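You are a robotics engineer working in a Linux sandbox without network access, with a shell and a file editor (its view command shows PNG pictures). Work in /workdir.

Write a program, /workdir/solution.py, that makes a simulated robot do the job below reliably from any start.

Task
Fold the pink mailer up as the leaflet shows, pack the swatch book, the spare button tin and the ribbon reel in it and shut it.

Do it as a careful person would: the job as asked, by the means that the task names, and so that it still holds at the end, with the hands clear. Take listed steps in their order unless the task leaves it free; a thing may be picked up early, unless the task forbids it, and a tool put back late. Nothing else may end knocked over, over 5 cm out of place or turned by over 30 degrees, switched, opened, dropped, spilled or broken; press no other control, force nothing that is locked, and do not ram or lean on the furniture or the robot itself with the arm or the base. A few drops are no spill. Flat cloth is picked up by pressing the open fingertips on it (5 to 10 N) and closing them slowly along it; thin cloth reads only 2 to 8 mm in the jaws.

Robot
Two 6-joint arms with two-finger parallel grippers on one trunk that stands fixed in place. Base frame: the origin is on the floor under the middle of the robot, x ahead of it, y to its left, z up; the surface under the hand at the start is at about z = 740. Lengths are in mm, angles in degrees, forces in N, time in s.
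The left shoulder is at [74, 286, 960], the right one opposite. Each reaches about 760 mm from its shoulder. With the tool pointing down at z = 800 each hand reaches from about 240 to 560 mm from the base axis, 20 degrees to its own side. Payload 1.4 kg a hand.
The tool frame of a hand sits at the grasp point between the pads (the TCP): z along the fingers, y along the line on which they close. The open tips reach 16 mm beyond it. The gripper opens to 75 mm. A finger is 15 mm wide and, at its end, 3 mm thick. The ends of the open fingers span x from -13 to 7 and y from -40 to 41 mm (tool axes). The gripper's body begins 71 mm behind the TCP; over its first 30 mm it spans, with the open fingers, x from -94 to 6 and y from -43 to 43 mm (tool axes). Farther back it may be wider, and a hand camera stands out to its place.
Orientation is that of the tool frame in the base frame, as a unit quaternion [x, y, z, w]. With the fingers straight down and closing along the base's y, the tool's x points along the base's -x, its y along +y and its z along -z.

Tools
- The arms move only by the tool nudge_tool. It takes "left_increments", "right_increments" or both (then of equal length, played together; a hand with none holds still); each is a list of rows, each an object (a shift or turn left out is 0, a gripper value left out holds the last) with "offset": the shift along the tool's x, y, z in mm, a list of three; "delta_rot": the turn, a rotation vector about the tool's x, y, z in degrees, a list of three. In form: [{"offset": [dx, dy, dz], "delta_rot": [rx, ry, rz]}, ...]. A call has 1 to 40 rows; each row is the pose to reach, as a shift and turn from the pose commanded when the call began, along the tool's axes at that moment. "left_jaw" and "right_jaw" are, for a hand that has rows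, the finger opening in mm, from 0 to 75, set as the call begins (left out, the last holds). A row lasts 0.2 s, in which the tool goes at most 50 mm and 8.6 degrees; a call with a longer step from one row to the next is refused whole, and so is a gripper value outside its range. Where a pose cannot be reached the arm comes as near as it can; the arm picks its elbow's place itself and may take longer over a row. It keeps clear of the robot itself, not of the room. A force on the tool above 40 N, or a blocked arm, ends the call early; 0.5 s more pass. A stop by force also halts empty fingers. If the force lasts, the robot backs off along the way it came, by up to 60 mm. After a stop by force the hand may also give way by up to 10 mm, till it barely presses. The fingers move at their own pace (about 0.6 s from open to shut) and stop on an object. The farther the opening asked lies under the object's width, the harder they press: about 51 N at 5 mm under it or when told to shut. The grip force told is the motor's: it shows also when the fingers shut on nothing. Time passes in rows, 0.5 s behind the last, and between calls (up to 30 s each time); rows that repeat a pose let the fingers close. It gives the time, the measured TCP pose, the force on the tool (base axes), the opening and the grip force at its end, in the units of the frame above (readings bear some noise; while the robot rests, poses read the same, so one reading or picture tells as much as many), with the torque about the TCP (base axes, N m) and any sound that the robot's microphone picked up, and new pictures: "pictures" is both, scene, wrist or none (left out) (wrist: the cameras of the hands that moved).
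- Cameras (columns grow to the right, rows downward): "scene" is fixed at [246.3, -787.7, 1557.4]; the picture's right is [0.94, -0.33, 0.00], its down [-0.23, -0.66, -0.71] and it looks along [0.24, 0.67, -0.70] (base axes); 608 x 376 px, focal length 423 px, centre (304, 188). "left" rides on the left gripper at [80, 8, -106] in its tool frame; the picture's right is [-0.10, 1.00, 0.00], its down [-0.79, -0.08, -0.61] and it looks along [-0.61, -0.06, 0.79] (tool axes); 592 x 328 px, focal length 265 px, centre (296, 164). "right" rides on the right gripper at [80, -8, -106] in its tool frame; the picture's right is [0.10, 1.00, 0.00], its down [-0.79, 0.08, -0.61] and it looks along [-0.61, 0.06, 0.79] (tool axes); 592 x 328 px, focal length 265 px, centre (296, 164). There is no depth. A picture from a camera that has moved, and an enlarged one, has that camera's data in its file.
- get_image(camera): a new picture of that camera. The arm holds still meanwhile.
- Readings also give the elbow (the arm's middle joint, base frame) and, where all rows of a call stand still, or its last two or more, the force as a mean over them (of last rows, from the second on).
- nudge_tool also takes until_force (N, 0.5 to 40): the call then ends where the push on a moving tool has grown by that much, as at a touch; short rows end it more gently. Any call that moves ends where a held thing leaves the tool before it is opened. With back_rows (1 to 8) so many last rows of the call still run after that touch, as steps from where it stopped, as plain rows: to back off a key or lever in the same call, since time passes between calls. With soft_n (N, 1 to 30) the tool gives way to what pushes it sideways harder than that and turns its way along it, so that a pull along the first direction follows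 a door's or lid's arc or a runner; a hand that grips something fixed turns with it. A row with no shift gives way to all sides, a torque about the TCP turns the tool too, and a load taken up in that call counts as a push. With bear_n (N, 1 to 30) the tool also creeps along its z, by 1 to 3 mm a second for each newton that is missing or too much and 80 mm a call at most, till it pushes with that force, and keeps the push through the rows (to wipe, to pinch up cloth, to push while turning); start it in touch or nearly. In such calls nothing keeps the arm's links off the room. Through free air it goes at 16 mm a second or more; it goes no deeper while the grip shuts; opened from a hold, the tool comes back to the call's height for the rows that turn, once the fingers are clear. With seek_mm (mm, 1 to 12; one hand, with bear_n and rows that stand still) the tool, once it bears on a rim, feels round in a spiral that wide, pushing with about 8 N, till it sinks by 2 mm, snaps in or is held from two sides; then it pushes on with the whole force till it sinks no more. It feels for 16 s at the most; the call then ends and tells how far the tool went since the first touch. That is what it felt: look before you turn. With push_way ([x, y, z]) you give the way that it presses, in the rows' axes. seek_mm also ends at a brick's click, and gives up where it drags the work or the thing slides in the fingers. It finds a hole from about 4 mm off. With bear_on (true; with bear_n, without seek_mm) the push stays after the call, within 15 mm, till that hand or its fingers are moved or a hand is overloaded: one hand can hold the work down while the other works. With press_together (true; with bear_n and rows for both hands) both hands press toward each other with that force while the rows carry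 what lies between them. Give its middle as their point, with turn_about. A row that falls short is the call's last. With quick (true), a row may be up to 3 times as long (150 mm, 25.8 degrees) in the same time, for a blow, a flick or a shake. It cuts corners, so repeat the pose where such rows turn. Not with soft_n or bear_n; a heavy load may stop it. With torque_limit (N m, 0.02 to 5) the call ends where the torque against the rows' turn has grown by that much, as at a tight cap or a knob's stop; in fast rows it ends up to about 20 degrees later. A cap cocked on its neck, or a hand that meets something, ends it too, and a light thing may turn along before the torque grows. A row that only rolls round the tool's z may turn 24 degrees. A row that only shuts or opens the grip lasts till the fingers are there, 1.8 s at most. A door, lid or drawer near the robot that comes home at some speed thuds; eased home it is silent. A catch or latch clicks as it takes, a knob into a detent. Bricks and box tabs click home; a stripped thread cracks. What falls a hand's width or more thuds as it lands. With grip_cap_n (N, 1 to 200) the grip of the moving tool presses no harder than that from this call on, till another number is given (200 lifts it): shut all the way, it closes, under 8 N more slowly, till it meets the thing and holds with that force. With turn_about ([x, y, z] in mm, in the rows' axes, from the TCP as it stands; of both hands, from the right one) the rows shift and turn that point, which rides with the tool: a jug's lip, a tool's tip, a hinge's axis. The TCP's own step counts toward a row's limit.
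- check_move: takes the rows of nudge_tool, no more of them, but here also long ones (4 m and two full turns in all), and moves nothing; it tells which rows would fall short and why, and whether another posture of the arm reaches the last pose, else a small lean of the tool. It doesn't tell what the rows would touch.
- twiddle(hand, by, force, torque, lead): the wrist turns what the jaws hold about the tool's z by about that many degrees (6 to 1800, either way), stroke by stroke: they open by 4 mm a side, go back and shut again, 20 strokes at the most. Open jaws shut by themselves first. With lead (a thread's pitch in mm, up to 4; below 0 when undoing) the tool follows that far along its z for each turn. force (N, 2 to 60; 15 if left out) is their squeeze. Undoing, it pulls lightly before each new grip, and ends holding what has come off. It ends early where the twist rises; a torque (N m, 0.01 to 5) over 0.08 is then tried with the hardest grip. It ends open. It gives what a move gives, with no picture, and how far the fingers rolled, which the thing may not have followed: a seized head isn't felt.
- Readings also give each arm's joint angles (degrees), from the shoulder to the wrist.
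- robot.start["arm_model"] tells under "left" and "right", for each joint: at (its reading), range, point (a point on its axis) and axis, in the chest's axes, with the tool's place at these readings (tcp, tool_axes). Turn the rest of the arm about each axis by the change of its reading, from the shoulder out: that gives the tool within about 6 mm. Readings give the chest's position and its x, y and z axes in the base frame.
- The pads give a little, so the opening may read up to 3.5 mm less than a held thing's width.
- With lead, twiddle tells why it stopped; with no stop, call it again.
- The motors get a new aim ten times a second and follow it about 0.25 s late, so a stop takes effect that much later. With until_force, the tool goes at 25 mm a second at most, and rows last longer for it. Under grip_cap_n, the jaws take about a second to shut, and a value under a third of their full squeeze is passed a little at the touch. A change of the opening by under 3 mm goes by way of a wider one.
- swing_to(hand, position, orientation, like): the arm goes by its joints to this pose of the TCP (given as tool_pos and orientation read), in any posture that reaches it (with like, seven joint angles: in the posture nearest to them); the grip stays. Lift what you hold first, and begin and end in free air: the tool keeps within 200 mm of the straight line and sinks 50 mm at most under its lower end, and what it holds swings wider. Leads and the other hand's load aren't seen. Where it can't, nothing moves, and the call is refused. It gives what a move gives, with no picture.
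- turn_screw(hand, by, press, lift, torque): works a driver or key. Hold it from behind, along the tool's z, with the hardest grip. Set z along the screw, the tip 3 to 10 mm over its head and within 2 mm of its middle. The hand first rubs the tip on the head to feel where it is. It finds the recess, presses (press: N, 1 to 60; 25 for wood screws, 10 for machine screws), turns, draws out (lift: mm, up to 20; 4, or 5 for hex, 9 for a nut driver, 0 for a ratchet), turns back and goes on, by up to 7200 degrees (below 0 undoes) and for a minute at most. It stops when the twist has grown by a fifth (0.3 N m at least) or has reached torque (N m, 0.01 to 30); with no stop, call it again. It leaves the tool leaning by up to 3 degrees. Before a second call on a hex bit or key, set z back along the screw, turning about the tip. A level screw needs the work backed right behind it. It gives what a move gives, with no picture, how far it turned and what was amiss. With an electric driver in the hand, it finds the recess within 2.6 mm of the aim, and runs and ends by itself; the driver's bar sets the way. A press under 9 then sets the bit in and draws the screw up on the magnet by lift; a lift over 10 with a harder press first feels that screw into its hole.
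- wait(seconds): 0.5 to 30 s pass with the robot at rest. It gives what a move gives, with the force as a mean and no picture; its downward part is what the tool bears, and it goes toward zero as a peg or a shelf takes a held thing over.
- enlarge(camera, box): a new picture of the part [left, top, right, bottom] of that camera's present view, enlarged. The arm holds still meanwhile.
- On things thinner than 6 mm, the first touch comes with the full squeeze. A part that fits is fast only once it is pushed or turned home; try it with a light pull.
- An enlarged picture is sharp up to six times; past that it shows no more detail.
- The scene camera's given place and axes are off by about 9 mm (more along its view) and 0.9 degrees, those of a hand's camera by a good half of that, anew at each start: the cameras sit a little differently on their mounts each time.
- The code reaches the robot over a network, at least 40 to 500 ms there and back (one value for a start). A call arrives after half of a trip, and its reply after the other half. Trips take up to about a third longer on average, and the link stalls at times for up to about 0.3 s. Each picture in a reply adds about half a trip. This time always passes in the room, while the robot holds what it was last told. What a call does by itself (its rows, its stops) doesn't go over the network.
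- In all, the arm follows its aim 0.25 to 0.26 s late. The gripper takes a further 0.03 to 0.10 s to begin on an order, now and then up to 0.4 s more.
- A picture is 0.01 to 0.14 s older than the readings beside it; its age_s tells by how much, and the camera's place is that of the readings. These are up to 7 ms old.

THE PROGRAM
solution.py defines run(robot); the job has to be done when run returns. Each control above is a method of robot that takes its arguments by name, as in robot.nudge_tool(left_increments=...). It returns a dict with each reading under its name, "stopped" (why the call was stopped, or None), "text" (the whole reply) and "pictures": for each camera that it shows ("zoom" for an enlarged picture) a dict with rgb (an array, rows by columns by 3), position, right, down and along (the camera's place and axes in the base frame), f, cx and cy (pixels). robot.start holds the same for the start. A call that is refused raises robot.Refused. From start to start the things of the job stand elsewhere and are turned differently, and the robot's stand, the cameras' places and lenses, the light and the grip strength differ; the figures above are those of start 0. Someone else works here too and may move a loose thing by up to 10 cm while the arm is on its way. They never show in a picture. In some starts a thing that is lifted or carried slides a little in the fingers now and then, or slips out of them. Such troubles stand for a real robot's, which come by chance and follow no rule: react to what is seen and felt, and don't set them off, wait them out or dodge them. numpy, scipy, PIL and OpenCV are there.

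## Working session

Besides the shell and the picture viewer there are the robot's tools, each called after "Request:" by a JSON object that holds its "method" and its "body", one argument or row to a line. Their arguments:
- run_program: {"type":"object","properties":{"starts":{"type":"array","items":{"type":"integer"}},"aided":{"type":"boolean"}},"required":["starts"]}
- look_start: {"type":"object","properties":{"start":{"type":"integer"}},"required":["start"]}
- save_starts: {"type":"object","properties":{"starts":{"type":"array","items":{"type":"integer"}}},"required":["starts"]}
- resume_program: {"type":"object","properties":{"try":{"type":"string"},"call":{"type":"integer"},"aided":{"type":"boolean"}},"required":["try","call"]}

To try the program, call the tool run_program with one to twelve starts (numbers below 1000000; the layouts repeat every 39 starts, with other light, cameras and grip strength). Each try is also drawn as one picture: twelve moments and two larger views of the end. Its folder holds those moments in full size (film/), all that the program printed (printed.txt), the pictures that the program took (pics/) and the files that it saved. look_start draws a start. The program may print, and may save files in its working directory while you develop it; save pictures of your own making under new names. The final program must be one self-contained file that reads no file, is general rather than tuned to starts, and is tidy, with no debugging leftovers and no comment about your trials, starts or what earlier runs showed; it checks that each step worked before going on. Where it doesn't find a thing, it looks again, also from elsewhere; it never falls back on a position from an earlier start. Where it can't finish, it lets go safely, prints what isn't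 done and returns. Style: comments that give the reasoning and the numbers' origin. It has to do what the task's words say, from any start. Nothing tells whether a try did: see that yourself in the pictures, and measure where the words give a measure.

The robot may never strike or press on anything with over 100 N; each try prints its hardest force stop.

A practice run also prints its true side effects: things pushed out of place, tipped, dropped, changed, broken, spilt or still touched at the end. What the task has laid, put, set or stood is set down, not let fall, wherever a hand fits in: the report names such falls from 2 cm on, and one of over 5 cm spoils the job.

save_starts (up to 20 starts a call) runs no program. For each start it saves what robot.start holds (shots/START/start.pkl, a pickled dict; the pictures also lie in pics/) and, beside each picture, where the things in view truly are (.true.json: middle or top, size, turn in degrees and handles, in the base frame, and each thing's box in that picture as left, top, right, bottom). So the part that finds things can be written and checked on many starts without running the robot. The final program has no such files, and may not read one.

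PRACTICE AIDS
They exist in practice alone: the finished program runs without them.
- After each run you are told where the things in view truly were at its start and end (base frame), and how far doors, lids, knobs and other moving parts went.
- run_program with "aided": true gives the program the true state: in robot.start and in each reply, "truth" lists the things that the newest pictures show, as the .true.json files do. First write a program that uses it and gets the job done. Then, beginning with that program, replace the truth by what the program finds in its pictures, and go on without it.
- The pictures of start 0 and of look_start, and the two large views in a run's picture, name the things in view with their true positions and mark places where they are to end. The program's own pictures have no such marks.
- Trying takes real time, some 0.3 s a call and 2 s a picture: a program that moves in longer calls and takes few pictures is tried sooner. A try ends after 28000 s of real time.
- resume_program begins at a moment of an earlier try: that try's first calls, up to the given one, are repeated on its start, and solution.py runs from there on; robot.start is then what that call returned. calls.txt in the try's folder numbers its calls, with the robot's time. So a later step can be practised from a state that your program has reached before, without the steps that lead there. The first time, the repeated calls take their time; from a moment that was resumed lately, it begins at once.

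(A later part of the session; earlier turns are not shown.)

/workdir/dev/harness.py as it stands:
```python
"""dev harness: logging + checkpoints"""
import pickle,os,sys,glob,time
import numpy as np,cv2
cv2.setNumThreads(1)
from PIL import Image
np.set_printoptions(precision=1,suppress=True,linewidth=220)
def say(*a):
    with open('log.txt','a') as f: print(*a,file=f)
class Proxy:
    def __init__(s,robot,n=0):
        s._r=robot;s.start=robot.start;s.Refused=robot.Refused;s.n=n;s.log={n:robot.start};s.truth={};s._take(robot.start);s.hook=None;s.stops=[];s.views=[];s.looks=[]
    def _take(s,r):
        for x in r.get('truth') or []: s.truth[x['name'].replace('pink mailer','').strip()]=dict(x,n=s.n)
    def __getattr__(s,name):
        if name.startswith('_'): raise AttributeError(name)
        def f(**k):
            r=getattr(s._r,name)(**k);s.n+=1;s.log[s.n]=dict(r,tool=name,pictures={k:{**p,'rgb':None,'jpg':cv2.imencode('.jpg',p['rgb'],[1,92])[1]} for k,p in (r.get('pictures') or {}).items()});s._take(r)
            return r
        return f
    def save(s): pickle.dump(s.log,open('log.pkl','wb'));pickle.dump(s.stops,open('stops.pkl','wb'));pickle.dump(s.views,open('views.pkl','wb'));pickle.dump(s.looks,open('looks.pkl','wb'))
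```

```bash
cd /workdir; sed -n 1,290p src/f_ops.py
```

```text
# ---------------------------------------------------------------- handling the card

FLIP_Y = np.diag([1., -1, 1, 1])
FLIP_X = np.diag([-1., 1, 1, 1])


class Place:
    """A frame in which hand poses and forces are written. It may be mirrored, for the other side or hand."""

    def __init__(self, frame):
        self.frame = frame
        self.flip = FLIP_Y if np.linalg.det(frame) < 0 else np.eye(4)

    def __call__(self, tip, yaw=0, lean=(0, 0), finger=(0, 0)):
        """As hand_pose, but at yaw 0 the camera is on the -y side."""
        return self.frame @ hand_pose(tip, yaw + 90, lean, finger) @ self.flip

    def turned(self, tip, axes, finger):
        axes = axes @ rot([0, 0, 90]) @ DOWN
        return self.frame @ pose(axes, np.asarray(tip, float) - axes @ [*finger, TIP]) @ self.flip

    def force(self, *force):
        return self.frame[:3, :3] @ np.array(force, float)

    def tip(self, arm, finger=(0, 0)):
        return apply(inverse(self.frame) @ arm.pose @ self.flip, [*finger, TIP])


def point_on(name, angles, out, along, off):
    """A point `out` from a panel's hinge, at `along` on it, and `off` the card to the inside."""
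    panel = PANELS[name]
    flat = panel.pivot + out * np.cross(EZ, panel.axis) + along * np.abs(panel.axis) + off * EZ
    return apply(panel_frames(angles)[name], flat)


def normal_of(name, angles):
    return panel_frames(angles)[name][:3, 2]


class Folder(Watcher):
    def hold(self, arm, at, spot, yaw, lean, force=14):
        """Press the card to the table with the shut fingers."""
        self.move(arm, at((*spot, 10), yaw, lean), jaw=0)
        arm.anchor, arm.weight = at((*spot, 1.5), yaw, lean), force
        self.press(arm)

    def press(self, arm):
        self.move(arm, arm.anchor, push=(0, 0, -arm.weight), step=7)

    def let_up(self, arm, height=20):
        """Take the push off before moving on, or the fingers would drag the card along."""
        arm.anchor = None
        self.move(arm, shifted(arm.target, 8 * EZ), step=10)
        self.move(arm, shifted(arm.target, (height - 8) * EZ))

    def pinch(self, arm):
        """Shut the fingers and tell whether there is card between them."""
        self.grip(arm, 0)
        return 1 < arm.opening < 2 * CARD

    def attempt(self, fold, arm):
        """A fold may catch on the card. Then the hand backs off, and the other one takes its hold up again."""
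        try:
            fold(arm)
        except Stopped:
            self.back_off(arm)
            if self.other(arm).anchor is not None:
                self.press(self.other(arm))

    def insist(self, fold, arm, hinge, usual, needed, far=220):
        """Fold and look until the panel springs back no farther than is usual, or at least stays as far as needed."""
        for _ in range(3):
            self.attempt(fold, arm)
            self.angles[hinge] = usual
            self.look(arm, hinge, far=far)
            if self.angles[hinge] >= (usual + needed) / 2:
                return
        if self.angles[hinge] < needed:
            raise Trouble(f"the mailer's {hinge} does not stay folded")

    def scoop(self, arm, at):
        """Work the outer finger under a flat flap. `at` has its origin on the edge, x pointing away from the card."""
        def hand(x, z, axes):
            return at.turned((x, 0, z), axes, (-6.5, -35))

        upright = rot([0, 6, 0])
        self.move(arm, hand(8, 20, upright), jaw=70)
        self.move(arm, hand(6, -1, upright), step=5, push=at.force(0, 0, -1.5))
        self.move(arm, (hand(-1, -1, upright), at.force(-3, 0, -1)), (hand(-1, 18, upright), at.force(-3, 0, 0.7)),
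                  (hand(-1, 1, upright), at.force(-3, 0, 0)), step=3.5)
        corner = rot([0, 5, 0]) @ rot([-1, 0, 0]) @ rot([0, 0, 4])
        self.move(arm, hand(4, 2, upright), (hand(4, -1, corner), at.force(0, 0, -1.5)), step=5)
        self.move(arm, hand(-1, -1, corner), step=4, push=at.force(-4, 0, -1))
        spun = rot([18, 0, 0]) @ corner
        turned = rot([0, 0, -14]) @ spun
        laid = rot([0, 37, 0]) @ turned
        self.move(arm, *(hand(-1, 14, axes) for axes in (corner, spun, turned, laid)), step=4, turn=4,
                  push=at.force(-4, 0, 0.7))
        self.move(arm, hand(-17, 14, laid), step=5, push=at.force(-1, 0, 0.5))

    def edge(self, arm, x, y, facing):
        """The place for scooping at this point of the outline; the left hand works as the right one's mirror."""
        return Place(self.box @ pose(rot([0, 0, facing]), (x, y, 0)) @ (FLIP_Y if arm is self.left else np.eye(4)))

    def raise_back(self, left):
        at = Place(self.box)
        edge = self.edge(left, -20, 305.6, 90)
        self.swing(left, edge.turned((8, 0, 80), rot([0, 6, 0]), (-6.5, -35)))
        self.scoop(left, edge)
        self.see((0, 150, 30), 300)

        def arc(angle, out=228):
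            return at(point_on("back", {"back": angle}, out, -20, -1.5), -90,
                      (np.interp(angle, [5, 30], [-10, -25]), np.interp(angle, [5, 30], [42, 30])), (0, 35))

        self.move(left, *((arc(angle), 1.2 * at.force(*normal_of("back", {"back": angle})))
                          for angle in range(10, 131, 10)), step=14)
        self.see((0, 50, 100), 300)
        self.move(left, *(arc(angle) for angle in range(120, 59, -10)), arc(50, 240), arc(48, 290), step=20)
        self.see((0, 100, 100), 300)

    def crease_back(self, left):
        at, first = Place(self.box), min(self.angles["back"] - 5, 60)

        def nose(angle, out, lean, force=0):
            angles = {"back": angle}
            return (at(point_on("back", angles, out, 0, -4), -90, (np.interp(out, [80, 220, 275], [-12, -30, -40]), lean)),
                    force * at.force(*normal_of("back", angles)))

        self.move(left, nose(first, 275, 38), jaw=0)
        self.move(left, nose(first, 215, 42), nose(70, 205, 42), nose(85, 160, 42, 0.4), nose(95, 110, 38, 1),
                  nose(110, 70, 30, 2), nose(125, 60, 22, 3), nose(137, 60, 15, 3), step=12)
        self.see((0, 0, 60), 300)
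        last = nose(147, 60, 15, 8)
        self.move(left, last, step=4)
        self.see((0, 0, 60), 300)
        self.press_on(left, last[0], 14)
        self.see((0, 0, 60), 300)
        self.move(left, nose(125, 62, 22), nose(100, 70, 35), nose(70, 85, 52), nose(45, 130, 52), step=12)
        self.see((0, 0, 60), 300)

    def fold_back(self):
        left, right = self.left, self.right
        self.swing(right, Place(self.box)((0, -25, 70), -90, (0, -55)))
        self.hold(right, Place(self.box), (0, -25), -90, (0, -55), 15)
        self.insist(self.raise_back, left, "back", 57, 25, 300)
        self.let_up(right, 12)
        self.hold(right, Place(self.box), (0, -50), -90, (0, -55))
        self.insist(self.crease_back, left, "back", 84, 68, 300)
        self.let_up(right)

    def on_lid(self, angle, out=225):
        return Place(self.box)(point_on("back", {"back": angle}, out, -20, 4), -90, (-30, 5))

    def raise_front(self, right):
        left, first = self.left, self.angles.get("front", 0) + 10

        def hand(angle, tilt=0, out=50):
            frame = turn_about(PANELS["back"].pivot, (-tilt, 0, 0))
            tip = point_on("front", {"front": angle}, out, 22 + (50 - out) / 2, 0)
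            return Place(self.box).turned(apply(frame, tip),
                                          rot([90 - angle - tilt, 0, 0]) @ rot([0, -25, 0]) @ rot([0, 0, -90]), (0, 0))

        self.move(right, Place(self.box)((15, -150, 60), -90, (0, -50)))
        self.move(left, self.on_lid(68, 285), self.on_lid(100, 285), self.on_lid(100), jaw=0)
        self.move(left, *(self.on_lid(angle) for angle in (90, 80, 70, 60, 52, 46)), step=14)
        self.see((0, 0, 60), 300)
        self.move(right, hand(first, 20, 95), jaw=75)
        self.move(right, hand(first, 20), step=12)
        held = self.pinch(right)
        self.see((0, 0, 60), 300)
        self.move(left, self.on_lid(60), self.on_lid(70, 285))
        if not held:
            self.move(right, hand(first, 20, 100))
            return
        self.move(right, hand(25, 10), hand(45, 1), step=8, turn=4)
        self.box = box_pose(*self.first + [-5, -16, 3])
        self.move(right, hand(60, 1), step=10)
        self.move(right, *(hand(angle) for angle in range(75, 106, 15)), turn=5, push=(0, 0, -3))
        self.see((0, 0, 60), 300)
        self.move(right, *(hand(angle) for angle in (90, 70, 52)))
        self.grip(right, 30)
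        self.move(right, hand(52, 0, 100))

    def crease_front(self, right):
        at = Place(self.box)

        def nose(angle, force=0, out=56):
            angles = {"front": angle}
            return (at(point_on("front", angles, out, -30, -4), -90, (0, -50)),
                    force * at.force(*normal_of("front", angles)))

        self.move(right, nose(28, 0, 105), jaw=0)
        self.move(right, nose(28), nose(45), nose(60, 1), nose(80, 2), nose(95, 3), step=8)
        self.see((0, -50, 30))
        self.move(right, nose(110, 3), nose(125, 3), nose(137, 3), step=8)
        self.move(right, nose(158, 13, 54), step=4)
        self.see((0, -50, 30))
        self.move(right, nose(125), nose(100), nose(70, 0, 70), nose(55, 0, 110), step=12)

    def fold_front(self):
        left, right = self.left, self.right
        self.insist(self.raise_front, right, "front", 50, 34)
        self.move(left, self.on_lid(95, 280), Place(self.box)((-55, 20, 110), -90, (-10, 0)))
        self.hold(left, Place(self.box), (-55, 30), -90, (-10, 0), 18)
        self.insist(self.crease_front, right, "front", 85, 70)

    def side(self, arm):
        """The mailer's frame, mirrored for the left hand so that +x is always the hand's own side."""
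        return Place(self.box @ (FLIP_X if arm is self.left else np.eye(4)))

    def handle(self, arm, up=0):
        return self.side(arm)((48, -56.5, 50 + up), 90, (33, 0))

    def take_handle(self, arm):
        self.move(arm, self.handle(arm, 45), jaw=45)
        self.move(arm, self.handle(arm), step=10)
        if not self.pinch(arm):
            raise Trouble(f"the {arm.name} hand found no front wall to hold")
        arm.anchor, arm.weight, self.angles["front"] = self.handle(arm), 12, 90

    def slide(self, arm, *places):
        for place in places:
            self.box = box_pose(*place)
            self.move(arm, self.handle(arm, 1), step=15, turn=4)
        arm.anchor = self.handle(arm)
        self.press(arm)
        self.look(self.other(arm))

    def bring_round(self):
        self.park(self.right)
        self.let_up(self.left, 90)
        self.take_handle(self.left)
        self.slide(self.left, *self.detour)

    def fold_back_ear(self, arm):
        at = self.side(arm)

        def nose(angle, force=0, out=34):
            angles = {"back": 87, "back ear R": angle}
            return (at(point_on("back ear R", angles, out, 76, -4), -22, (46, np.interp(angle, [0, 80], [-15, -25]))),
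                    force * at.force(*normal_of("back ear R", angles)))

        self.move(arm, at((190, 40, 90), -22, (46, -15)), at((170, 88, 24), -22, (46, -15)), jaw=0)
        self.move(arm, at((125, 90, 20), -22, (46, -15)), step=12)
        self.move(arm, nose(0, 1), nose(20, 2.5), nose(40, 2.5), nose(60, 2.5), nose(80, 2.5), nose(95, 2.5), step=7)
        self.move(arm, nose(70), nose(45), at((175, 40, 50), -22, (46, -20)), at((200, 0, 70), 35, (46, -20)), step=14)

        def shove(angle, force=0, out=41):
            angles = {"back": np.interp(angle, [60, 175], [80, 58]), "back ear R": angle}
            return (at(point_on("back ear R", angles, out, 84, -5), 90, (46, -22)),
                    force * at.force(*normal_of("back ear R", angles)))

        self.move(arm, at((175, 45, 50), 90, (46, -22)), shove(25, 0, 48), step=14)
        self.move(arm, shove(50), shove(70, 1), *(shove(angle, 2.2) for angle in (90, 110, 130, 150)), shove(175, 2.5), step=7)
        self.see((90, 0, 30), 150)
        self.move(arm, *(shove(angle) for angle in (150, 120, 90, 60)), at((165, 10, 60), 90, (40, -10)), step=12)

    def fold_front_ear(self, arm):
        at = self.side(arm)

        def nose(angle, force=0, out=38):
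            angles = {"front": 90, "front ear R": angle}
            return (at(point_on("front ear R", angles, out, -98.5, -4), 95, (32, 12)),
                    force * at.force(*normal_of("front ear R", angles)))

        self.move(arm, at((175, -60, 70), 95, (32, 12)), at((165, -85, 50), 95, (32, 12)), nose(-30, 0, 45), jaw=0)
        self.move(arm, nose(0, 1), *(nose(angle, 2) for angle in range(20, 161, 20)), step=7)
        self.see((90, 0, 30), 150)
        self.move(arm, *(nose(angle) for angle in (130, 100, 60)), at((160, -30, 90), 95, (32, 12)), step=12)

    def draw_lid(self, arm):
        at = self.side(arm)

        def hook(angle, x, force=0):
            angles = {"back": angle}
            return (at(point_on("back", angles, 135, x, -4), -60, (50, -5)), force * at.force(*normal_of("back", angles)))

        self.move(arm, at((185, -20, 100), 0, (40, 0)), hook(80, 175), hook(57, 170), hook(57, 125), jaw=0)
        self.move(arm, hook(75, 125), hook(95, 125, 0.5), step=12)
        self.see((90, 0, 30), 150)
        self.move(arm, hook(78, 125), hook(76, 175), step=8)

    def under_flap(self, arm, outer, top, out, lean, jaw=0, force=0):
        at, angles = self.side(arm), {"outer R": outer, "top R": top}
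        return (at(point_on("top R", angles, out, -22, -2), 0, (lean, -18), (0, jaw / 2 + 2)),
                force * at.force(*normal_of("top R", angles)))
```

```bash
cd /workdir; sed -n 290,510p src/f_ops.py
```

```text
    def start_side(self, arm):
        at, other = self.side(arm), self.other(arm)
        self.move(arm, at((230, -20, 80), 0, (50, 0)), at((275, -28, 12), 0, (52, -8)), jaw=0)
        self.move(other, other.anchor, shifted(other.anchor, 32 * EZ), step=8)
        self.move(arm, at((226, -28, 8), 0, (52, -8)), step=10)
        self.move(other, other.anchor, step=8)
        self.press(other)
        self.move(arm, *(self.under_flap(arm, angle, 0, 58, 50, 0, 1.3) for angle in (15, 30, 45, 55)), step=10)
        self.see((90, 0, 30), 200)
        self.move(arm, *(self.under_flap(arm, angle, 0, out, 50) for angle, out in ((35, 58), (20, 62), (15, 105))), step=14)
        self.move(arm, at((270, -35, 130), 0, (45, 0)))

    def roll_side(self, arm):
        at = self.side(arm)

        def nose(*values):
            return self.under_flap(arm, *values)

        self.move(arm, at((270, -35, 130), 0, (45, 0)), nose(12, 0, 105, 50), nose(12, 0, 58, 50), jaw=0)
        self.move(arm, *(nose(angle, 0, 58, 50, 0, 1) for angle in (30, 45, 60)), step=10)
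        self.move(arm, nose(60, 0, 58, 45, 68, 1), jaw=68, step=12)
        self.move(arm, nose(75, 0, 56, 40, 68, 1), nose(90, 5, 54, 35, 68, 1.5), step=10)
        self.move(arm, nose(90, 25, 52, 28, 68, 3), nose(90, 50, 50, 18, 68, 3), step=8)
        self.move(arm, nose(90, 75, 46, 6, 68, 3), nose(90, 95, 45, 0, 68, 3), step=8)
        self.see((90, 0, 30), 200)
        self.move(arm, self.fork(arm, 113, 62, 68, 3), step=6)
        if at.tip(arm)[2] < 69:
            self.roll_down(arm)
        self.grip(arm, max(24, arm.opening))
        self.move(arm, self.fork(arm, 102, 105, arm.jaw))

    def fork(self, arm, x, z, jaw, down=0, outward=0):
        """The open fingers astride a side wall, the outer one at x."""
        at = self.side(arm)
        return at((x, -22, z), 0, (0, -18), (0, -jaw / 2)), at.force(outward, 0, -down)

    def roll_down(self, arm):
        self.move(arm, self.fork(arm, 99, 56, 68, 3), step=6)
        for jaw, z in ((56, 43), (46, 31), (37, 24)):
            self.move(arm, self.fork(arm, 95, z, jaw, 2), jaw=jaw, step=6)
        for z, outward in ((19, 3), (16, 4.5), (22, 3), (16, 6)):
            self.move(arm, self.fork(arm, 95, z, 28, 1), jaw=28, step=6)
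            self.see((90, 0, 30), 200)
            for jaw in (18, 9):
                self.move(arm, self.fork(arm, 95, z, jaw), jaw=jaw, rest=2)
                self.see((90, 0, 30), 200)
            if self.clicks() < 2:
                self.move(arm, self.fork(arm, 95, z, 9, 0, outward), step=6)
                self.move(arm, self.fork(arm, 99, z, 13, 0, outward), self.fork(arm, 99, z - 6, 13, 2 * outward, outward),
                          jaw=13, step=3, rest=1)
                self.see((90, 0, 30), 200)
                self.move(arm, arm.pose, step=6)
            if self.clicks() >= 2:
                return

    def clicks(self):
        return " ".join(self.sounds).count("click")

    def drop_handle(self, arm):
        self.move(arm, arm.anchor, step=7)
        arm.anchor = None
        self.grip(arm, 45)
        self.move(arm, self.handle(arm, 45), self.side(arm)((130, -70, 130), 70, (35, 0)))

    def swap_hold(self, arm):
        self.move(arm, self.side(arm)((110, -70, 130), 90, (33, 0)))
        self.take_handle(arm)
        self.drop_handle(self.other(arm))
        self.press(arm)
        self.look(self.other(arm))

    def fold_ears(self, arm):
        self.insist(self.fold_back_ear, arm, "back ear " + arm.end, 91, 68)
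        self.insist(self.fold_front_ear, arm, "front ear " + arm.end, 91, 68)

    def fold_side(self, arm):
        outer, top, inner = (f"{name} {arm.end}" for name in ("outer", "top", "inner"))
        self.insist(self.start_side, arm, outer, 20, 12)
        if arm is self.left:
            self.insist(self.draw_lid, arm, "back", 84, 75)
        self.sounds.clear()
        self.ckpt("drawn" + arm.end)
        for _ in range(2):
            self.attempt(self.roll_side, arm)
            if self.clicks() >= 2:
                self.locked.add(arm.end)
                self.angles.update({outer: 90, top: 81, inner: 99, "back": 84,
                                    "back ear " + arm.end: 90, "front ear " + arm.end: 90})
                self.look(arm)
                return
        raise Trouble(f"the tabs of the {arm.name} wall did not lock")

    def fold_sides(self):
        left, right = self.left, self.right
        self.fold_ears(right)
        self.swap_hold(right)
        self.ckpt("swap1")
        self.fold_ears(left)
        self.fold_side(left)
        self.swap_hold(left)
        self.ckpt("swap2")
        self.fold_side(right)
        self.drop_handle(left)
        self.look(left)
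        for arm in (left, right):
            self.park(arm)

    def fold_wing(self, arm):
        at = self.side(arm)

        def nose(angle, force=0, out=54):
            angles = {"back": 83.5, "lid": np.interp(angle, [0, 20, 60, 100], [0, 10, 4, 0]), "wing R": angle}
            lean = np.interp(angle, [0, 70, 172], [55, 52, 36]), np.interp(angle, [0, 70, 172], [0, -22, -48])
            return (at(point_on("wing R", angles, out, 190, -4), 45, lean),
                    force * at.force(*normal_of("wing R", angles)))

        self.move(arm, at((185, 20, 135), 45, (55, 0)), at((175, 90, 132), 45, (55, 0)), nose(-15), jaw=0)
        self.move(arm, nose(0, 1), nose(20, 3), nose(40, 3), step=7)
        self.see((60, 50, 100), 200)
        self.move(arm, *(nose(angle, 2) for angle in range(60, 161, 20)), nose(175, 2.5), step=8)
        self.see((60, 50, 100), 200)
        self.move(arm, *(nose(angle) for angle in (150, 120, 90, 65)), at((160, 0, 140), 45, (52, -22)), step=12)

    def fold_tuck(self, arm):
        at = self.side(arm)

        def hand(angle, out=30, force=0):
            angles = {"back": 83.5, "tuck": angle}
            return (at.turned(point_on("tuck", angles, out, 25 + (out - 30) * 0.7, 0),
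                              rot([angle - 6.5, 0, 0]) @ rot([0, 35, 0]) @ rot([0, 0, 90]), (0, 0)),
                    at.force(0, force, 0))

        angle, beside = self.angles.get("tuck", 0), at((170, 30, 245), 90, (40, 0))
        self.move(arm, beside, hand(angle, 78), jaw=45)
        self.move(arm, hand(angle), step=10)
        if self.pinch(arm):
            self.move(arm, *(hand(turn, 30, 2 if turn < 50 else 1.3) for turn in (20, 40, 60, 80, 96) if turn > angle),
                      turn=4)
            self.see((0, 50, 150), 200)
            angle = 50
            self.move(arm, hand(75), hand(angle))
        self.grip(arm, 30)
        self.move(arm, hand(angle, 90), beside)

    def fold_flaps(self):
        left, right = self.left, self.right
        self.move(left, self.side(left)((130, -70, 130), 70, (35, 0)))
        self.take_handle(left)
        self.press(left)
        self.look(right)
        self.insist(self.fold_wing, right, "wing R", 93, 81)
        self.swap_hold(right)
        self.insist(self.fold_wing, left, "wing L", 93, 81)
        self.slide(right, (360, -40, -50))
        self.ckpt("wings")
        self.insist(self.fold_tuck, left, "tuck", 48, 30)
        self.drop_handle(right)
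        self.look(left)

    def shut_lid(self, arm):
        at, other = self.side(arm), self.other(arm)
        self.move(other, self.side(other)((100, -10, 110), 0, (28, -15)), jaw=0)
        self.move(other, self.side(other)((90.5, -5, 82), 0, (28, -15)))
        self.move(other, self.side(other)((90.5, -5, 74.6), 0, (28, -15)), step=5, push=(0, 0, -12))

        def fork(rise, up=0, along=0, across=0, lean=None):
            back = np.interp(rise, [75, 96.5], [91, 83.5])
            angles = {"back": back, "lid": 180 - back - rise}
            axes = rot([82 - rise if lean is None else lean, 0, 0]) @ rot([0, 20, 0])
            tip = point_on("lid", angles, 85, 0, -1.4) + up * axes[:, 2]
            return (at.turned(tip, axes @ rot([0, 0, 90]), (0, -22)),
                    at.force(*panel_frames(angles)["lid"][:3, :3] @ [0, -along, across]))

        first = min(self.lid_rise(), 96.5)
        self.move(arm, at((150, 60, 270), 90, (30, 0)), fork(first, 95), jaw=44)
        self.move(arm, fork(first, 75))
        self.move(arm, fork(first, 45), fork(first - 4.5, 15, 2.5), fork(first - 11.5, 0, 3.3), step=7)
        self.see((0, 0, 120), 200)
        self.move(arm, *(fork(rise, 0, 3, 2.5) for rise in (75, 65) if rise < first - 11.5),
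                  *(fork(rise, 0, 2.5, 1.5) for rise in (55, 45, 38) if rise < first - 11.5), turn=3)
        self.see((0, 0, 120), 200)
        self.move(arm, *(fork(rise, 0, 2.5, 1.5) for rise in (32, 27)), turn=2)
        self.move(arm, fork(23, 0, 1, 2, 42), fork(17, 0, 0, 2.5, 28), fork(8, 0, 0, 3, 20), step=5, turn=3)
        self.see((0, 0, 120), 200)
        self.move(arm, fork(11, 0, 0, 0, 20), fork(11, 50, 0, 0, 20), step=10)
        self.let_up(other, 60)

    def press_lid(self, arm):
        at = self.side(arm)
        self.move(arm, at((20, -30, 135), 90, (20, -10)), jaw=0)
        self.see((0, 0, 120), 200)
        self.move(arm, at((5, -35, 95), 90, (20, -10)), step=10)
        self.move(arm, at((5, -35, 73), 90, (20, -10)), step=5, push=(0, 0, -12), rest=1)
        self.see((0, 0, 120), 200)
        self.let_up(arm, 70)

    def lid_rise(self):
        return 180 - self.angles["back"] - self.angles.get("lid", 0)

    def shut(self):
        left, right = self.left, self.right
        for _ in range(5):
            if self.lid_rise() > 30:
                self.attempt(self.shut_lid, left)
                self.angles.update(back=91, lid=80, tuck=96)
                self.rise(right, 130)
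                self.park(right)
            else:
                self.attempt(self.press_lid, left)
                self.angles.update(back=91, lid=91, tuck=88)
            self.look(left, "lid")
            if self.lid_rise() < 2:
                self.park(left)
                return
        raise Trouble("the lid does not stay shut")
```

```bash
cd /workdir; cat src/g_items.py src/h_push.py
```

```text
# ---------------------------------------------------------------- the three things

# Where each thing goes on the mailer's floor: x, the y at which it is lowered and that to which it is slid, and
# the lean that keeps the gripper's body off the upright lid. The fingers need 51 mm to a side wall, the tuck
# flap 5 mm behind the front wall.
BERTHS = {"swatch book": (-30, 3, 3, 20), "ribbon reel": (30, 20, 29, 32), "spare button tin": (30, -25, -17, 16)}


def grasp_of(yaw, lean):
    """The hand in a thing's frame. It leans to its camera's side only, so that both fingertips stay level."""
    return hand_pose((0, 0, 3 + lean / 10), yaw, (-lean * cosd(yaw), -lean * sind(yaw)))


class Packer(Folder):
    def plan_places(self, views):
        """Choose where the blank is folded first, and its way from there round to face the robot."""
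        self.table = free_table(views, self.box)
        # A cabinet stands 20 mm beyond the table's left end, a chair 150 mm beyond the right one.
        for arm, gap in ((self.left, 15), (self.right, 130)):
            arm.wall = gap + np.median(np.where(self.table > 0, arm.side * GRID[..., 1], 0).max(1)[55:95])
        room = np.where(GRID[..., 0] > 300, self.table, 99)     # the blank may hang over the table's near edge

        def clearance(places, points, enough):
            return min(enough, *(look_up(room, apply(box_pose(*place), points)).min() for place in places))

        # The first folds need both the front wall and the far end of the lid in reach, and the blank clear of the
        # robot's stand. It is turned to the left where the leaflet stands in the way of its right flap.
        y = min(114, self.left.wall - 512)
        self.first = np.array(max(((409, y, -8), (409, y, -2), (409, y, 4), (409, y + 12, 8)),
                                  key=lambda place: clearance([place], OUTLINE, 35)))
        self.detour = max(([(405, y - 20, -25), (384, y, -45), (372, y - 5, -65), (374, y - 86, -82), (378, 0, -90)]
                           for y in (y + 86, y + 116, y + 146)),
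                          key=lambda places: clearance(places, OUTLINE[np.abs(OUTLINE[:, 1]) < 60], 30))
        # These spots lie beyond all that the blank and the hands sweep while they fold.
        self.left.aside, self.right.aside = (300, max(520, self.detour[1][1] + 320)), (320, -440)

    def find_things(self, views):
        self.things = make_things()
        for thing in self.things:
            place, score = thing.search(views, self.table)
            thing.place = thing.refine(views, place)[0] if score > 0.5 else None
        for thing in self.things:
            if thing.place is None:
                self.seek(thing, self.arms.values())
            thing.arm = self.left if thing.place[1, 3] > 0 else self.right

    def seek(self, thing, arms):
        """Look for a thing all over the table."""
        for arm in arms:
            views = []
            for view in self.survey(arm):
                views.append(view)
                place, score = thing.search(views, self.table)
                if score > 0.55:
                    thing.place = thing.refine(views, place)[0]
                    return
        raise Trouble(f"the {thing.name} was not found")

    def clearance(self, hand):
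        """How far the hand stays from the mailer and from the leaflet, which leans back by 30 degrees."""
        balls = apply(hand, HAND_BALLS[:, :3])
        rim = rim_at(self.box, self.angles)
        feet = balls - 0.45 * (balls[:, 2:] - TABLE) * EX
        room = np.where(feet[:, 0] > 450, look_up(self.table, feet), 99)
        return (np.minimum(room, np.linalg.norm(balls[:, None] - rim, axis=2).min(1)) - HAND_BALLS[:, 3]).min()

    def best_grasp(self, thing, place, leans):
        """The grasp that leaves the most room to the arm and the fingers, and its merit (below 0: none will do)."""
        others = [other for other in self.things if other is not thing]
        prints = np.array([[x, y * (thing.width / 2 + 11), TIP] for x in (-20, -7, 6) for y in (-1, 1)])

        def merit(yaw, lean):
            hand = place @ grasp_of(yaw, lean)
            fingers = apply(hand, prints)
            free = min([other.gap(fingers).min() for other in others] + [self.clearance(hand), 15])
            room = min([thing.arm.room(shifted(hand, up * EZ)) for up in (0, 35, 70)] + [12])
            on_card = panel_at(apply(inverse(self.box), fingers)).any() and not self.angles
            return min(free + 3, 2 * room - 4) + 0.3 * (free + room) - lean / 5 - 4 * on_card

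        best = max((merit(yaw, lean), yaw, lean) for yaw in range(0, 360, 15 if thing.round else 180) for lean in leans)
        return grasp_of(*best[1:]), best[0]

    def holds(self, thing):
        return abs(thing.arm.opening - thing.width + 1) < 5

    def take(self, thing, leans):
        """Pick a thing up, after a look from above and one from close by, since it may have been moved meanwhile."""
        for _ in range(8):
            grasp, _ = self.best_grasp(thing, thing.place, leans)
            try:
                if self.close_in(thing, grasp) and self.lift(thing, grasp):
                    return grasp
            except Stopped:
                self.back_off(thing.arm)
            self.find_again(thing)
        raise Trouble(f"the {thing.name} could not be picked up")

    def close_in(self, thing, grasp):
        """Bring the open fingers over a thing, and tell whether it was still there at both looks on the way."""
        arm, views = thing.arm, []
        for approach, height, least, slack in ((self.swing, 70, 0.6, 15), (self.move, 24, 0.5, 10)):
            approach(arm, shifted(thing.place @ grasp, height * EZ), jaw=75, rest=2)
            views.append(self.picture(arm))
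            place, score = thing.refine(views[-1:], thing.place)
            if score < least or distance(place, thing.place)[0] > slack:
                return False
            thing.place = thing.refine(views, thing.place)[0]
        return True

    def lift(self, thing, grasp):
        arm, hand = thing.arm, thing.place @ grasp
        self.move(arm, shifted(hand, 20 * EZ), hand, jaw=thing.width + 20, step=6)
        if arm.pose[2, 3] > hand[2, 3] + 7:         # a finger stands on it
            return False
        self.grip(arm, 0, grip_cap_n=25)
        self.move(arm, shifted(hand, 24 * EZ), step=10)
        return self.holds(thing)

    def find_again(self, thing):
        arm = thing.arm
        self.rise(arm, 20)
        self.grip(arm, 75, grip_cap_n=200)
        self.rise(arm, 130)
        views = [self.picture(arm)]
        place, score = thing.search(views, np.where(np.linalg.norm(GRID - arm.tip, axis=-1) < 300, self.table, 0))
        if score > 0.6:
            thing.place = thing.refine(views, place)[0]
        else:
            self.seek(thing, [arm])

    def free_spot(self, thing):
        """The place nearest to the side of the table where a thing has room and can be taken up again for packing."""
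        arm, size = thing.arm, math.hypot(thing.length, thing.width) / 2 if not thing.round else thing.width / 2
        room = np.min([other.gap(GRID) - 22 for other in self.things if other is not thing] + [self.table], axis=0)
        card = (panel_at(apply(inverse(self.box), GRID)) == 0).astype(np.uint8)
        room = np.minimum(room, CELL * cv2.distanceTransform(card, cv2.DIST_L2, 5) - 10)
        far = np.linalg.norm(GRID[..., :2] - arm.aside, axis=-1) + 20 * np.maximum(size + 15 - room, 0)
        return GRID.reshape(-1, 3)[far.argmin(), :2]

    def set_aside(self, thing):
        arm, lean = thing.arm, BERTHS[thing.name][3]
        for _ in range(4):
            grasp = self.take(thing, (0, 12, 24, 36))
            spot = self.free_spot(thing)

            def merit(place):
                room = min(arm.room(between(thing.place, place, share) @ grasp) for share in (0.35, 0.7, 1))
                later = 0 if thing.round else min(self.best_grasp(thing, place, (lean,))[1], 15)
                return 3 * min(room, 8) + later - distance(place, thing.place)[1] / 50

            goal = max((lying(*spot, yaw) for yaw in range(0, 360, 15)), key=merit)
            self.move(arm, shifted(goal @ grasp, 24 * EZ))
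            if self.holds(thing):
                self.move(arm, goal @ grasp, step=7)
                self.grip(arm, thing.width + 18, grip_cap_n=200)
                self.rise(arm, 70)
                thing.place = goal
                return
            self.find_again(thing)
        raise Trouble(f"the {thing.name} could not be moved out of the way")

    def clear_table(self):
        """The things lie where the flat blank has to go, so they are put by the table's sides first."""
        for thing in sorted(self.things, key=lambda thing: -abs(thing.place[1, 3])):
            x, y = thing.place[:2, 3] - thing.arm.aside
            clear = y * thing.arm.side > (-75 if thing.round else -20) and x < 110
            if not clear or self.best_grasp(thing, thing.place, BERTHS[thing.name][3:])[1] < 8:
                self.set_aside(thing)
                self.park(thing.arm)

    def lies_inside(self, thing):
        """Look steeply down into the tray."""
        arm = thing.arm
        beside = self.side(arm)((200, -30, 140), 90, (8, -14))
        self.move(arm, beside, self.side(arm)((62, -12, 125), 90, (8, -12)), jaw=75, rest=2)
        views = [self.picture(arm)]
        self.move(arm, beside)
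        return any(thing.refine(views, self.box @ pose(rot([0, 0, yaw]), CARD / 2 * EZ), 72)[1] > 0.45
                   for yaw in ((0,) if thing.round else range(0, 180, 30)))

    def pack(self, thing):
        arm, (x, y, slid, lean) = thing.arm, BERTHS[thing.name]

        def hand(x, y, height):
            return Place(self.box)((x, y, CARD / 2 + 3 + lean / 10 + height), 0, (0, -lean))

        # It is carried low as far as it can be, and enters the tray near the middle: if it has slid in the
        # fingers, it then meets a wall's face and not its edge.
        beside, over = hand(-210 * arm.side, -20, 22), hand(x, y / 3, 95)
        legs = (([beside], 30), ([hand(-165 * arm.side, -10, 95), over], 30),
                ([hand(x, y / 3, 72), hand(x, y, 25), hand(x, y, 12)], 12), ([hand(x, y, 0), hand(x, slid, 0)], 5))
        for _ in range(4):
            self.take(thing, (lean,))
            for number, (stations, step) in enumerate(legs):
                self.move(arm, *stations, step=step)
                packed = self.holds(thing)
                if not packed:
                    break
            self.grip(arm, thing.width + 8 if packed else 0, grip_cap_n=200)
            if number > 0:
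                self.rise(arm, 60)
                self.move(arm, over, hand(-190 * arm.side, -40, 115), step=20)
                packed = packed or self.lies_inside(thing)
                self.see((0, 0, 0), 150)
            if packed:
                self.park(arm)
                return
            self.find_again(thing)
        raise Trouble(f"the {thing.name} could not be packed")

    def pack_all(self):
        for thing in self.things:
            self.pack(thing)


# ---------------------------------------------------------------- pushing the flat blank into place

FIRST_SLACK = np.array([13, 25, 5])         # mm and degrees by which the blank may miss its first place
STROKE_STEP, STROKE_STEPS = 18, 12


def place_of(box):
    return np.array([box[0, 3], box[1, 3], rotvec(box)[2]])


def moved(places, points):
    """Points of the blank (as complex numbers) when it lies at these places (x, y, yaw)."""
    return places[..., 0] + 1j * places[..., 1] + points * np.exp(1j * np.radians(places[..., 2]))


def plane(points):
    return np.stack([points.real, points.imag, np.full(points.shape, TABLE)], -1)


def make_strokes():
    """Pushes square to the blank's straight edges: the finger's path, and the blank's shift and turn on the way.

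    A sheet that is pushed at r from the middle of its area turns by (r x f) / c^2 for each mm that it goes,
    where c is the mean distance of its area from that middle.
    """
    area = (np.argwhere(PANEL_MAP > 0) - 640) @ [0.5, 0.5j]
    middle = area.mean()
    spread = np.abs(area - middle).mean()
    contacts, fingers, shifts, turns = [], [], [], []
    for point, out in zip(RIM[:, :2] @ [1, 1j], RIM_OUT[:, :2] @ [1, 1j]):
        card = panel_at(plane(point + out * np.array([-2 - 13j, -2 + 13j, 3 - 17j, 3 + 17j, 3, 26 - 17j, 26 + 17j]))) > 0
        if card[:2].all() and not card[2:].any() and all(abs(point - other) > 26 for other in contacts):
            contacts.append(point)
            spin = ((point - middle).conjugate() * -out).imag / spread ** 2 + 1e-9
            pole = middle - 1j * out / spin
            turn = np.exp(1j * np.sign(spin) * STROKE_STEP * np.arange(STROKE_STEPS + 1) / abs(point - pole))
            fingers.append(np.r_[point + 16 * out, pole + (point + 5 * out - pole) * turn[1:]])
            shifts.append(pole * (1 - turn[1:]))
            turns.append(np.angle(turn[1:], deg=True))
    return np.array(fingers), np.array(shifts), np.array(turns)


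class PushPlanner:
    """Searches for the fewest strokes of one finger that bring the blank to its first place."""

    def __init__(self, table, things, goal, arms):
        self.goal = goal
        self.fingers, self.shifts, self.turns = make_strokes()
        loose = np.min([thing.gap(GRID) for thing in things], axis=0)
        far = GRID[..., 0] > 300            # nearer than this, what is not table is the air beyond its edge
        room = np.minimum(np.minimum(np.where(far, table, 99), loose + 8), GRID[..., 0] - 128)
        self.low = np.array([250, -200, -180])
        self.cell = np.array([8, 8, 3])
        places = np.stack(np.mgrid[250:600:8, -200:400:8, -180:180:3], -1)
        self.room = np.full(places.shape[:-1], 99.)
        for point in OUTLINE[::6, :2] @ [1, 1j]:
            self.room = np.minimum(self.room, look_up(room, plane(moved(places, point))))
        # A hand gets its fingertips down to the table within 585 mm of its shoulder, leaning by 30 degrees at most.
        x, y = GRID[..., 0], GRID[..., 1]
        self.reach = {arm.side: (np.hypot(x - 60, y - 300 * arm.side) < 585) & (x > 245) & (arm.side * y > -130)
                      & (arm.side * y < arm.wall - 90) & (table > np.where(far, 55, 14)) & (loose > 35) for arm in arms}

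    def cells(self, places):
        places = np.concatenate([places[..., :2], wrap(places[..., 2:])], -1)
        cells = np.clip(np.round((places - self.low) / self.cell), 0, np.array(self.room.shape) - 1).astype(int)
        return np.ravel_multi_index(np.moveaxis(cells, -1, 0), self.room.shape)

    def off(self, places):
        """How far places are from the first place, in units of its slack."""
        gap = places - self.goal
        return np.abs(np.concatenate([gap[..., :2], wrap(gap[..., 2:])], -1)) / FIRST_SLACK

    def first_stroke(self, place):
        """The first stroke of the best plan: the side of the hand, the finger's path and where the blank ends."""
        least = min(self.room.flat[self.cells(place)] - 4, 14)
        places, costs, firsts, best = place[None], np.zeros(1), None, (np.inf, None)
        reached = np.full(self.room.size, np.inf)
        for _ in range(14):
            here = places[:, None, None]
            shift = moved(here, self.shifts)
            after = np.stack([shift.real, shift.imag, here[..., 2] + self.turns], -1)
            cells, fingers = self.cells(after), plane(moved(here, self.fingers))
            room = self.room.flat[cells]
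            hands = {side: np.logical_and.accumulate(look_up(reach, fingers), -1)[..., 1:]
                     for side, reach in self.reach.items()}
            allowed = np.logical_and.accumulate(room > least, -1) & (hands[1] | hands[-1])
            cost = costs[:, None, None] + 1 + np.cumsum(0.02 + 0.012 * np.maximum(30 - room, 0), -1)
            chosen = np.argwhere(allowed & (cost < reached[cells]))
            if firsts is None:
                start = hands, fingers[0], after[0]
            firsts = chosen[:, 1:] if firsts is None else firsts[chosen[:, 0]]
            places, costs, cells = (table[tuple(chosen.T)] for table in (after, cost, cells))
            off = self.off(places)
            final = np.where(off.max(1) < 0.6, costs + off.max(1), np.inf)
            if len(final) and final.min() < best[0]:
                best = final.min(), firsts[final.argmin()]
            if not len(final) or best[0] < costs.min() + 1:
                break
            # Keep the most promising plans, but only one in each neighbourhood, so that detours stay among them.
            order = np.argsort(costs + np.linalg.norm(off * FIRST_SLACK / [90, 90, 22], axis=1))
            order = order[np.sort(np.unique(np.round(places[order] / [24, 24, 7]) @ [1, 1e2, 1e4], return_index=True)[1])]
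            places, costs, firsts = (table[order[:1200]] for table in (places, costs, firsts))
            reached[cells[order[:1200]]] = costs
        if best[1] is None:
            raise Trouble("there is no room to push the mailer to where it can be folded")
        (hands, fingers, after), (contact, last) = start, best[1]
        path = fingers[contact, :last + 2]
        side = max((side for side in hands if hands[side][0, contact, last]), key=lambda side: side * path[:, 1].mean())
        return side, path, after[contact, last]


class Pusher(Packer):
    def stroke(self, arm, path):
        """Slide the shut fingertips along the table; 3 N keep them down although the arm's height is 2 mm in doubt."""
        x, y = path[:, :2].mean(0) - [60, 300 * arm.side]
        bearing, inward, ways = math.degrees(math.atan2(y, x)), -unit([x, y]), unit(np.diff(path, axis=0))

        def merit(choice):
            hands = [hand_pose(point, *choice) for point in (path[0], path[-1])]
            room = min(arm.room(shifted(hand, up * EZ)) for hand in hands for up in (0, 45))
            # Where friction bends the soft wrist so that the fingertips dig in, they stick like a pushed stick.
            sinking = [arm.softness(arm.solve(hand)[0])[2] for hand in hands]
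            digging = max(give @ way / give[2] for give, way in zip(sinking, ways[[0, -1]]))
            return (min(room, 12) - np.linalg.norm(choice[1]) / 8 - abs(choice[0] - bearing) / 100
                    - 12 * max(digging - 0.3, 0))

        style = max(((bearing + turn, lean * inward + ahead * ways.mean(0)[:2]) for turn in (-90, -45, 0, 45, 90)
                     for lean in (-10, 0, 12, 22, 32) for ahead in (0, 15)), key=merit)
        hands = [hand_pose(point, *style) for point in path]
        self.swing(arm, shifted(hands[0], 45 * EZ), jaw=0)
        self.move(arm, shifted(hands[0], 10 * EZ))
        self.move(arm, (hands[0], -3 * EZ), *((hand, 2 * way - 3 * EZ) for hand, way in zip(hands[1:], ways)),
                  (shifted(hands[-1], 3 * EZ - 7 * ways[-1]), 0 * EZ), shifted(hands[-1], 22 * EZ - 9 * ways[-1]), step=9)
        self.rise(arm, 45)

    def watch(self, arm):
        self.swing(arm, hand_pose([330, 290 * arm.side, 970], -60 * arm.side, (-8, 24 * arm.side)), jaw=75, rest=2)

    def find_flat(self):
        """Both hands watch the flat blank from its sides."""
        views = [self.picture(arm) for arm in self.arms.values()]
        fit = Fit(views, match_blank(views)[0], {}, {"box": (15, 5), "camera": (0.2, 1)}, (14, 8, 4, 3, 3))
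        if fit.met.sum() < 200 or fit.share < 0.7:
            raise Trouble("the mailer does not lie flat where the hands can see it")
        self.box = fit.box

    def push_into_place(self):
        planner = PushPlanner(self.table, self.things, self.first, self.arms.values())
        for arm in self.arms.values():
            self.watch(arm)
        for _ in range(30):
            self.find_flat()
            if planner.off(place_of(self.box)).max() < 1:
                return
            side, path, self.expected = planner.first_stroke(place_of(self.box))
            arm = self.left if side > 0 else self.right
            try:
                self.stroke(arm, path)
            except Stopped:
                self.back_off(arm)
            self.watch(arm)
        raise Trouble("the mailer could not be pushed to where it can be folded")


# ---------------------------------------------------------------- the job

class Job(Pusher):
    def steps(self):
        return [("start", self.prepare), ("A", self.push_into_place), ("back", self.fold_back), ("front", self.fold_front),
                ("C", self.bring_round), ("tray", self.fold_sides), ("packed", self.pack_all), ("flaps", self.fold_flaps),
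                ("shut", self.shut)]

    def prepare(self):
        views = self.calibrate()
        self.plan_places(views)
        self.find_things(views)
        self.clear_table()
```

```bash
cd /workdir; cat dev/exp.py; cat dev/build.py
```

```text
from core import *
import core,harness,pickle,os
from harness import say
def _gs(v): return {**v.__dict__,'classes':None,'rgb':v.rgb.astype('u1'),'open':v.open.astype('u1')}
def _ss(v,d): v.classes=None;v.__dict__.update(d);v.rgb=v.rgb.astype('f4');v.open=v.open.astype('f4')
View.__getstate__=_gs;View.__setstate__=_ss
Top=[c for c in vars(core).values() if isinstance(c,type) and issubclass(c,Robot)][-1]
class DB(Top):
    """dev robot: logs every move"""
    def play(s,rows,jaws=None,rest=0,**o):
        try: return Robot.play(s,rows,jaws,rest,**o)
        finally:
            r=s.robot.log[s.robot.n]
            for a in set(rows)|set(jaws or {}):
                s.robot.stops.append((s.robot.n,a.side,a.goal.copy(),a.aim.copy(),a.q.copy(),a.way.copy(),a.push.copy(),a.opening))
                Mi=inverse(s.box) if getattr(s,"box",None) is not None else np.eye(4)
                f=lambda v,n=0:','.join(f'{x:.{n}f}' for x in v)
                say(f"[{s.robot.n}] {a.name[0]} {f(apply(Mi,a.tip))} off {f(Mi[:3,:3]@(a.tip-apply(a.target,[0,0,TIP])))} F {f(Mi[:3,:3]@a.force(),1)} o{a.opening:.0f}",(r['stopped'] or '')[:60],*[v for k,v in r.items() if k=='heard'])
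    def W(s,tip,yaw=0,lean=(0,0),finger=(0,0)):
        """hand pose in the mailer frame (yaw 0: camera to the front)"""
        return s.M@hand_pose(tip,yaw+90,lean,finger)
    def F(s,*f): return s.M[:3,:3]@np.array(f,float)
    def see(s,p=(0,0,30),w=230,*cams):
        c=s.scene;d=apply(s.box,p)-c['position'];z=d@c['along']
        u=c['cx']+c['f']*(d@c['right'])/z;v=c['cy']+c['f']*(d@c['down'])/z;k=w*c['f']/z
        s.call('enlarge',camera='scene',box=[int(x) for x in(max(0,u-k),max(0,v-k*.62),min(608,u+k),min(376,v+k*.62))]);n0=s.robot.n
        for cam in cams: s.call('get_image',camera=cam)
        T=s.robot.truth
        m=T['']
        A={k.replace('right ','R').replace('left ','L').replace(' wall','').replace('wall ','').replace(' ear','E').replace('lid ','').replace(' flap',''):round(v['now']) for k,v in T.items() if 'now' in v and v['n']>=n0};old=getattr(s,'oldA',{});s.oldA={**old,**A}
        say(f'   SEE {n0}: box',*[int(x) for x in m['centre']],m['yaw'],m['tilt'],*[f'{k}={v}' for k,v in A.items() if abs(v-old.get(k,0))>0])
    def zoom(s,arm,p,w=50):
        u=apply(inverse(camera_mount(arm.side,arm.errors)),p);u=u[:2]/u[2]*264.8+[296,164]
        return s.call('enlarge',camera=arm.name,box=[int(u[0]-w),int(u[1]-w*.55),int(u[0]+w),int(u[1]+w*.55)])
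    def peek(s,arm,p,w=60):
        s.zoom(arm,apply(inverse(arm.pose),apply(s.box,p)),w)
    def trueA(s):
        import re
        A={}
        for k,v in s.robot.truth.items():
            if 'now' in v:
                e={'right':' R','left ':' L'}.get(k[:5],'');k=re.sub('right |left | wall$| flap|wall ','',k).replace('lid wing','wing');A[k+e]=(v['now'],v['n'])
        return A
    def look(s,arm,*h,far=220):
        n0=s.robot.n;prior=s.box,dict(s.angles);F=None
        try: F=Top.look(s,arm,*h,far=far)
        finally:
            b=s.box;s.see((0,20,40),260);A=s.trueA();T=s.trueM();s.box=b
            s.robot.looks.append(dict(n=n0,arm=arm.name,hinges=h,views=pickle.dumps(s._V),prior=prior,box=T,angles=A,locked=set(s.locked),other=s.other(arm).pose,tilt=s.robot.truth['']['tilt']));del s._V
            say('   LOOK',arm.name,place_of(T),'prior off',apply(inverse(T),prior[0][:3,3])[:2],'err',apply(inverse(T),b[:3,3])[:2],rotvec(inverse(T)@b)[2].round(1),F and f'met {F.met.sum()} {F.share:.2f}',{k:(round(s.angles[k]),round(A[k][0]) if A[k][1]>n0 else None) for k in h})
    def look_at(s,*a):
        s._V=Top.look_at(s,*a);return s._V
    def calibrate(s):
        v=Top.calibrate(s);s.gauge();say('misfit',len(s.misfit),np.sqrt((s.misfit**2).mean()).round(2));del s.views;return v
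    def work(s,after=None,until=None):
        st=s.steps();names=[n for n,_ in st]
        for n,f in st[names.index(after)+1 if after else 0:]:
            f();s.ckpt(n);s.done=n
            if n==until: break
    def trueM(s):
        T=s.robot.truth;n=T['']['n']
        LOC={'right outer wall':(93.2,0),'left outer wall':(-93.2,0),'front wall':(0,-56.5),'back wall':(0,56.5)}
        a=[0j];b=[complex(*T['']['centre'][:2])];ys=[]
        for k,v in LOC.items():
            if k in T and T[k]['n']==n: a.append(complex(*v));b.append(complex(*T[k]['pivot'][:2]))
        a=np.array(a);b=np.array(b);r=np.vdot(a-a.mean(),b-b.mean())+1e4*np.exp(1j*np.radians(T['']['yaw']));r/=abs(r);c=b.mean()-r*a.mean()
        s.M=getattr(s,'G',np.eye(4))@box_pose(c.real,c.imag,np.degrees(np.angle(r)));s.box=s.M;return s.M
    def gauge(s):
        est=s.box;s.G=np.eye(4);s.G=est@inverse(s.trueM());s.box=est
        say('gauge',s.box[:2,3]-s.M[:2,3],rotvec(s.G)[2].round(2))
    def cmp(s,tag=''):
        b=s.box;T=s.trueM();s.box=b;say(f'   {tag} box',place_of(b),'err',apply(inverse(T),b[:3,3])[:2],rotvec(inverse(T)@b)[2].round(1))
    def find_flat(s):
        Top.find_flat(s);s.cmp();hasattr(s,'expected') and say('   vs expected',place_of(s.box)-s.expected)
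    def picture(s,arm):
        v=Top.picture(s,arm);s.robot.views.append((s.robot.n,v.arm.name,v.q,v.way,v.arm.opening,s.box,dict(s.angles)));return v
    def take(s,t,l):
        say('   take',t.name,place_of(t.place));g=Top.take(s,t,l);v=s.robot.truth[t.name]
        say('   took',place_of(t.place),'true',place_of(s.G@lying(*v['centre'][:2],v['yaw'])),'lean',round(np.degrees(np.arccos(-g[2,2]))));return g
    def find_again(s,t): say('   AGAIN',t.name);Top.find_again(s,t)
    def ckpt(s,name):
        r=s.robot;s.robot=None;pickle.dump((r.n,s,r.truth),open(f'ck_{name}.pkl','wb'));s.robot=r;open(f't_{name}','w').write(str([v['time_s'] for v in r.log.values() if 'time_s' in v][-1]));say('CKPT',name,r.n)
def load(run,name,start='*'):
    import glob
    return pickle.load(open(sorted(glob.glob(f'/workdir/runs/{run:03d}_start{start}/ck_{name}.pkl'))[-1],'rb'))
def begin(robot,ck=None):
    if ck is None:
        B=DB(harness.Proxy(robot));B.box=None;B.scene={k:v for k,v in robot.start['pictures']['scene'].items() if k!='rgb'};return B
    import glob
    n,B,tr=pickle.load(open(sorted(glob.glob(f'/workdir/runs/{ck[0]:03d}_start{ck[2] if len(ck)>2 else "*"}/ck_{ck[1]}.pkl'))[-1],'rb'));B.robot=harness.Proxy(robot,n);B.robot.truth=tr;B.left=B.arms['left'];B.right=B.arms['right']
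    B.angles=getattr(B,'angles',{});B.locked=getattr(B,'locked',{e for e in 'RL' if B.angles.get('top '+e,0)>70})
    for a in B.arms.values(): a.push=getattr(a,'push',np.zeros(3))
    return B

def main(go,ck):
    def run(robot):
        nonlocal ck
        if isinstance(ck,list):
            import glob
            q=robot.start['left_tool_pos'],robot.start['time_s']
            ck=min((abs(float(open(f'{d}/t_{n}').read())+.4-q[1]),(r,n,d.split('start')[-1])) for r,n in ck for d in glob.glob(f'/workdir/runs/{r:03d}_*') if os.path.exists(f'{d}/t_{n}'))[1];say('resumed',ck)
        B=begin(robot,ck);B.box=getattr(B,"box",getattr(B,"M",None))
        try: go(B)
        except Trouble as e: say('TROUBLE',e);print('TROUBLE',e);B.box is None or B.see((0,20,40),300,'left','right')
        finally: print('reached',getattr(B,'done',None));B.robot.save()
    return run
import glob
open('/workdir/dev/core.py','w').write(''.join(open(f).read() for f in sorted(glob.glob('/workdir/src/*.py'))))
```

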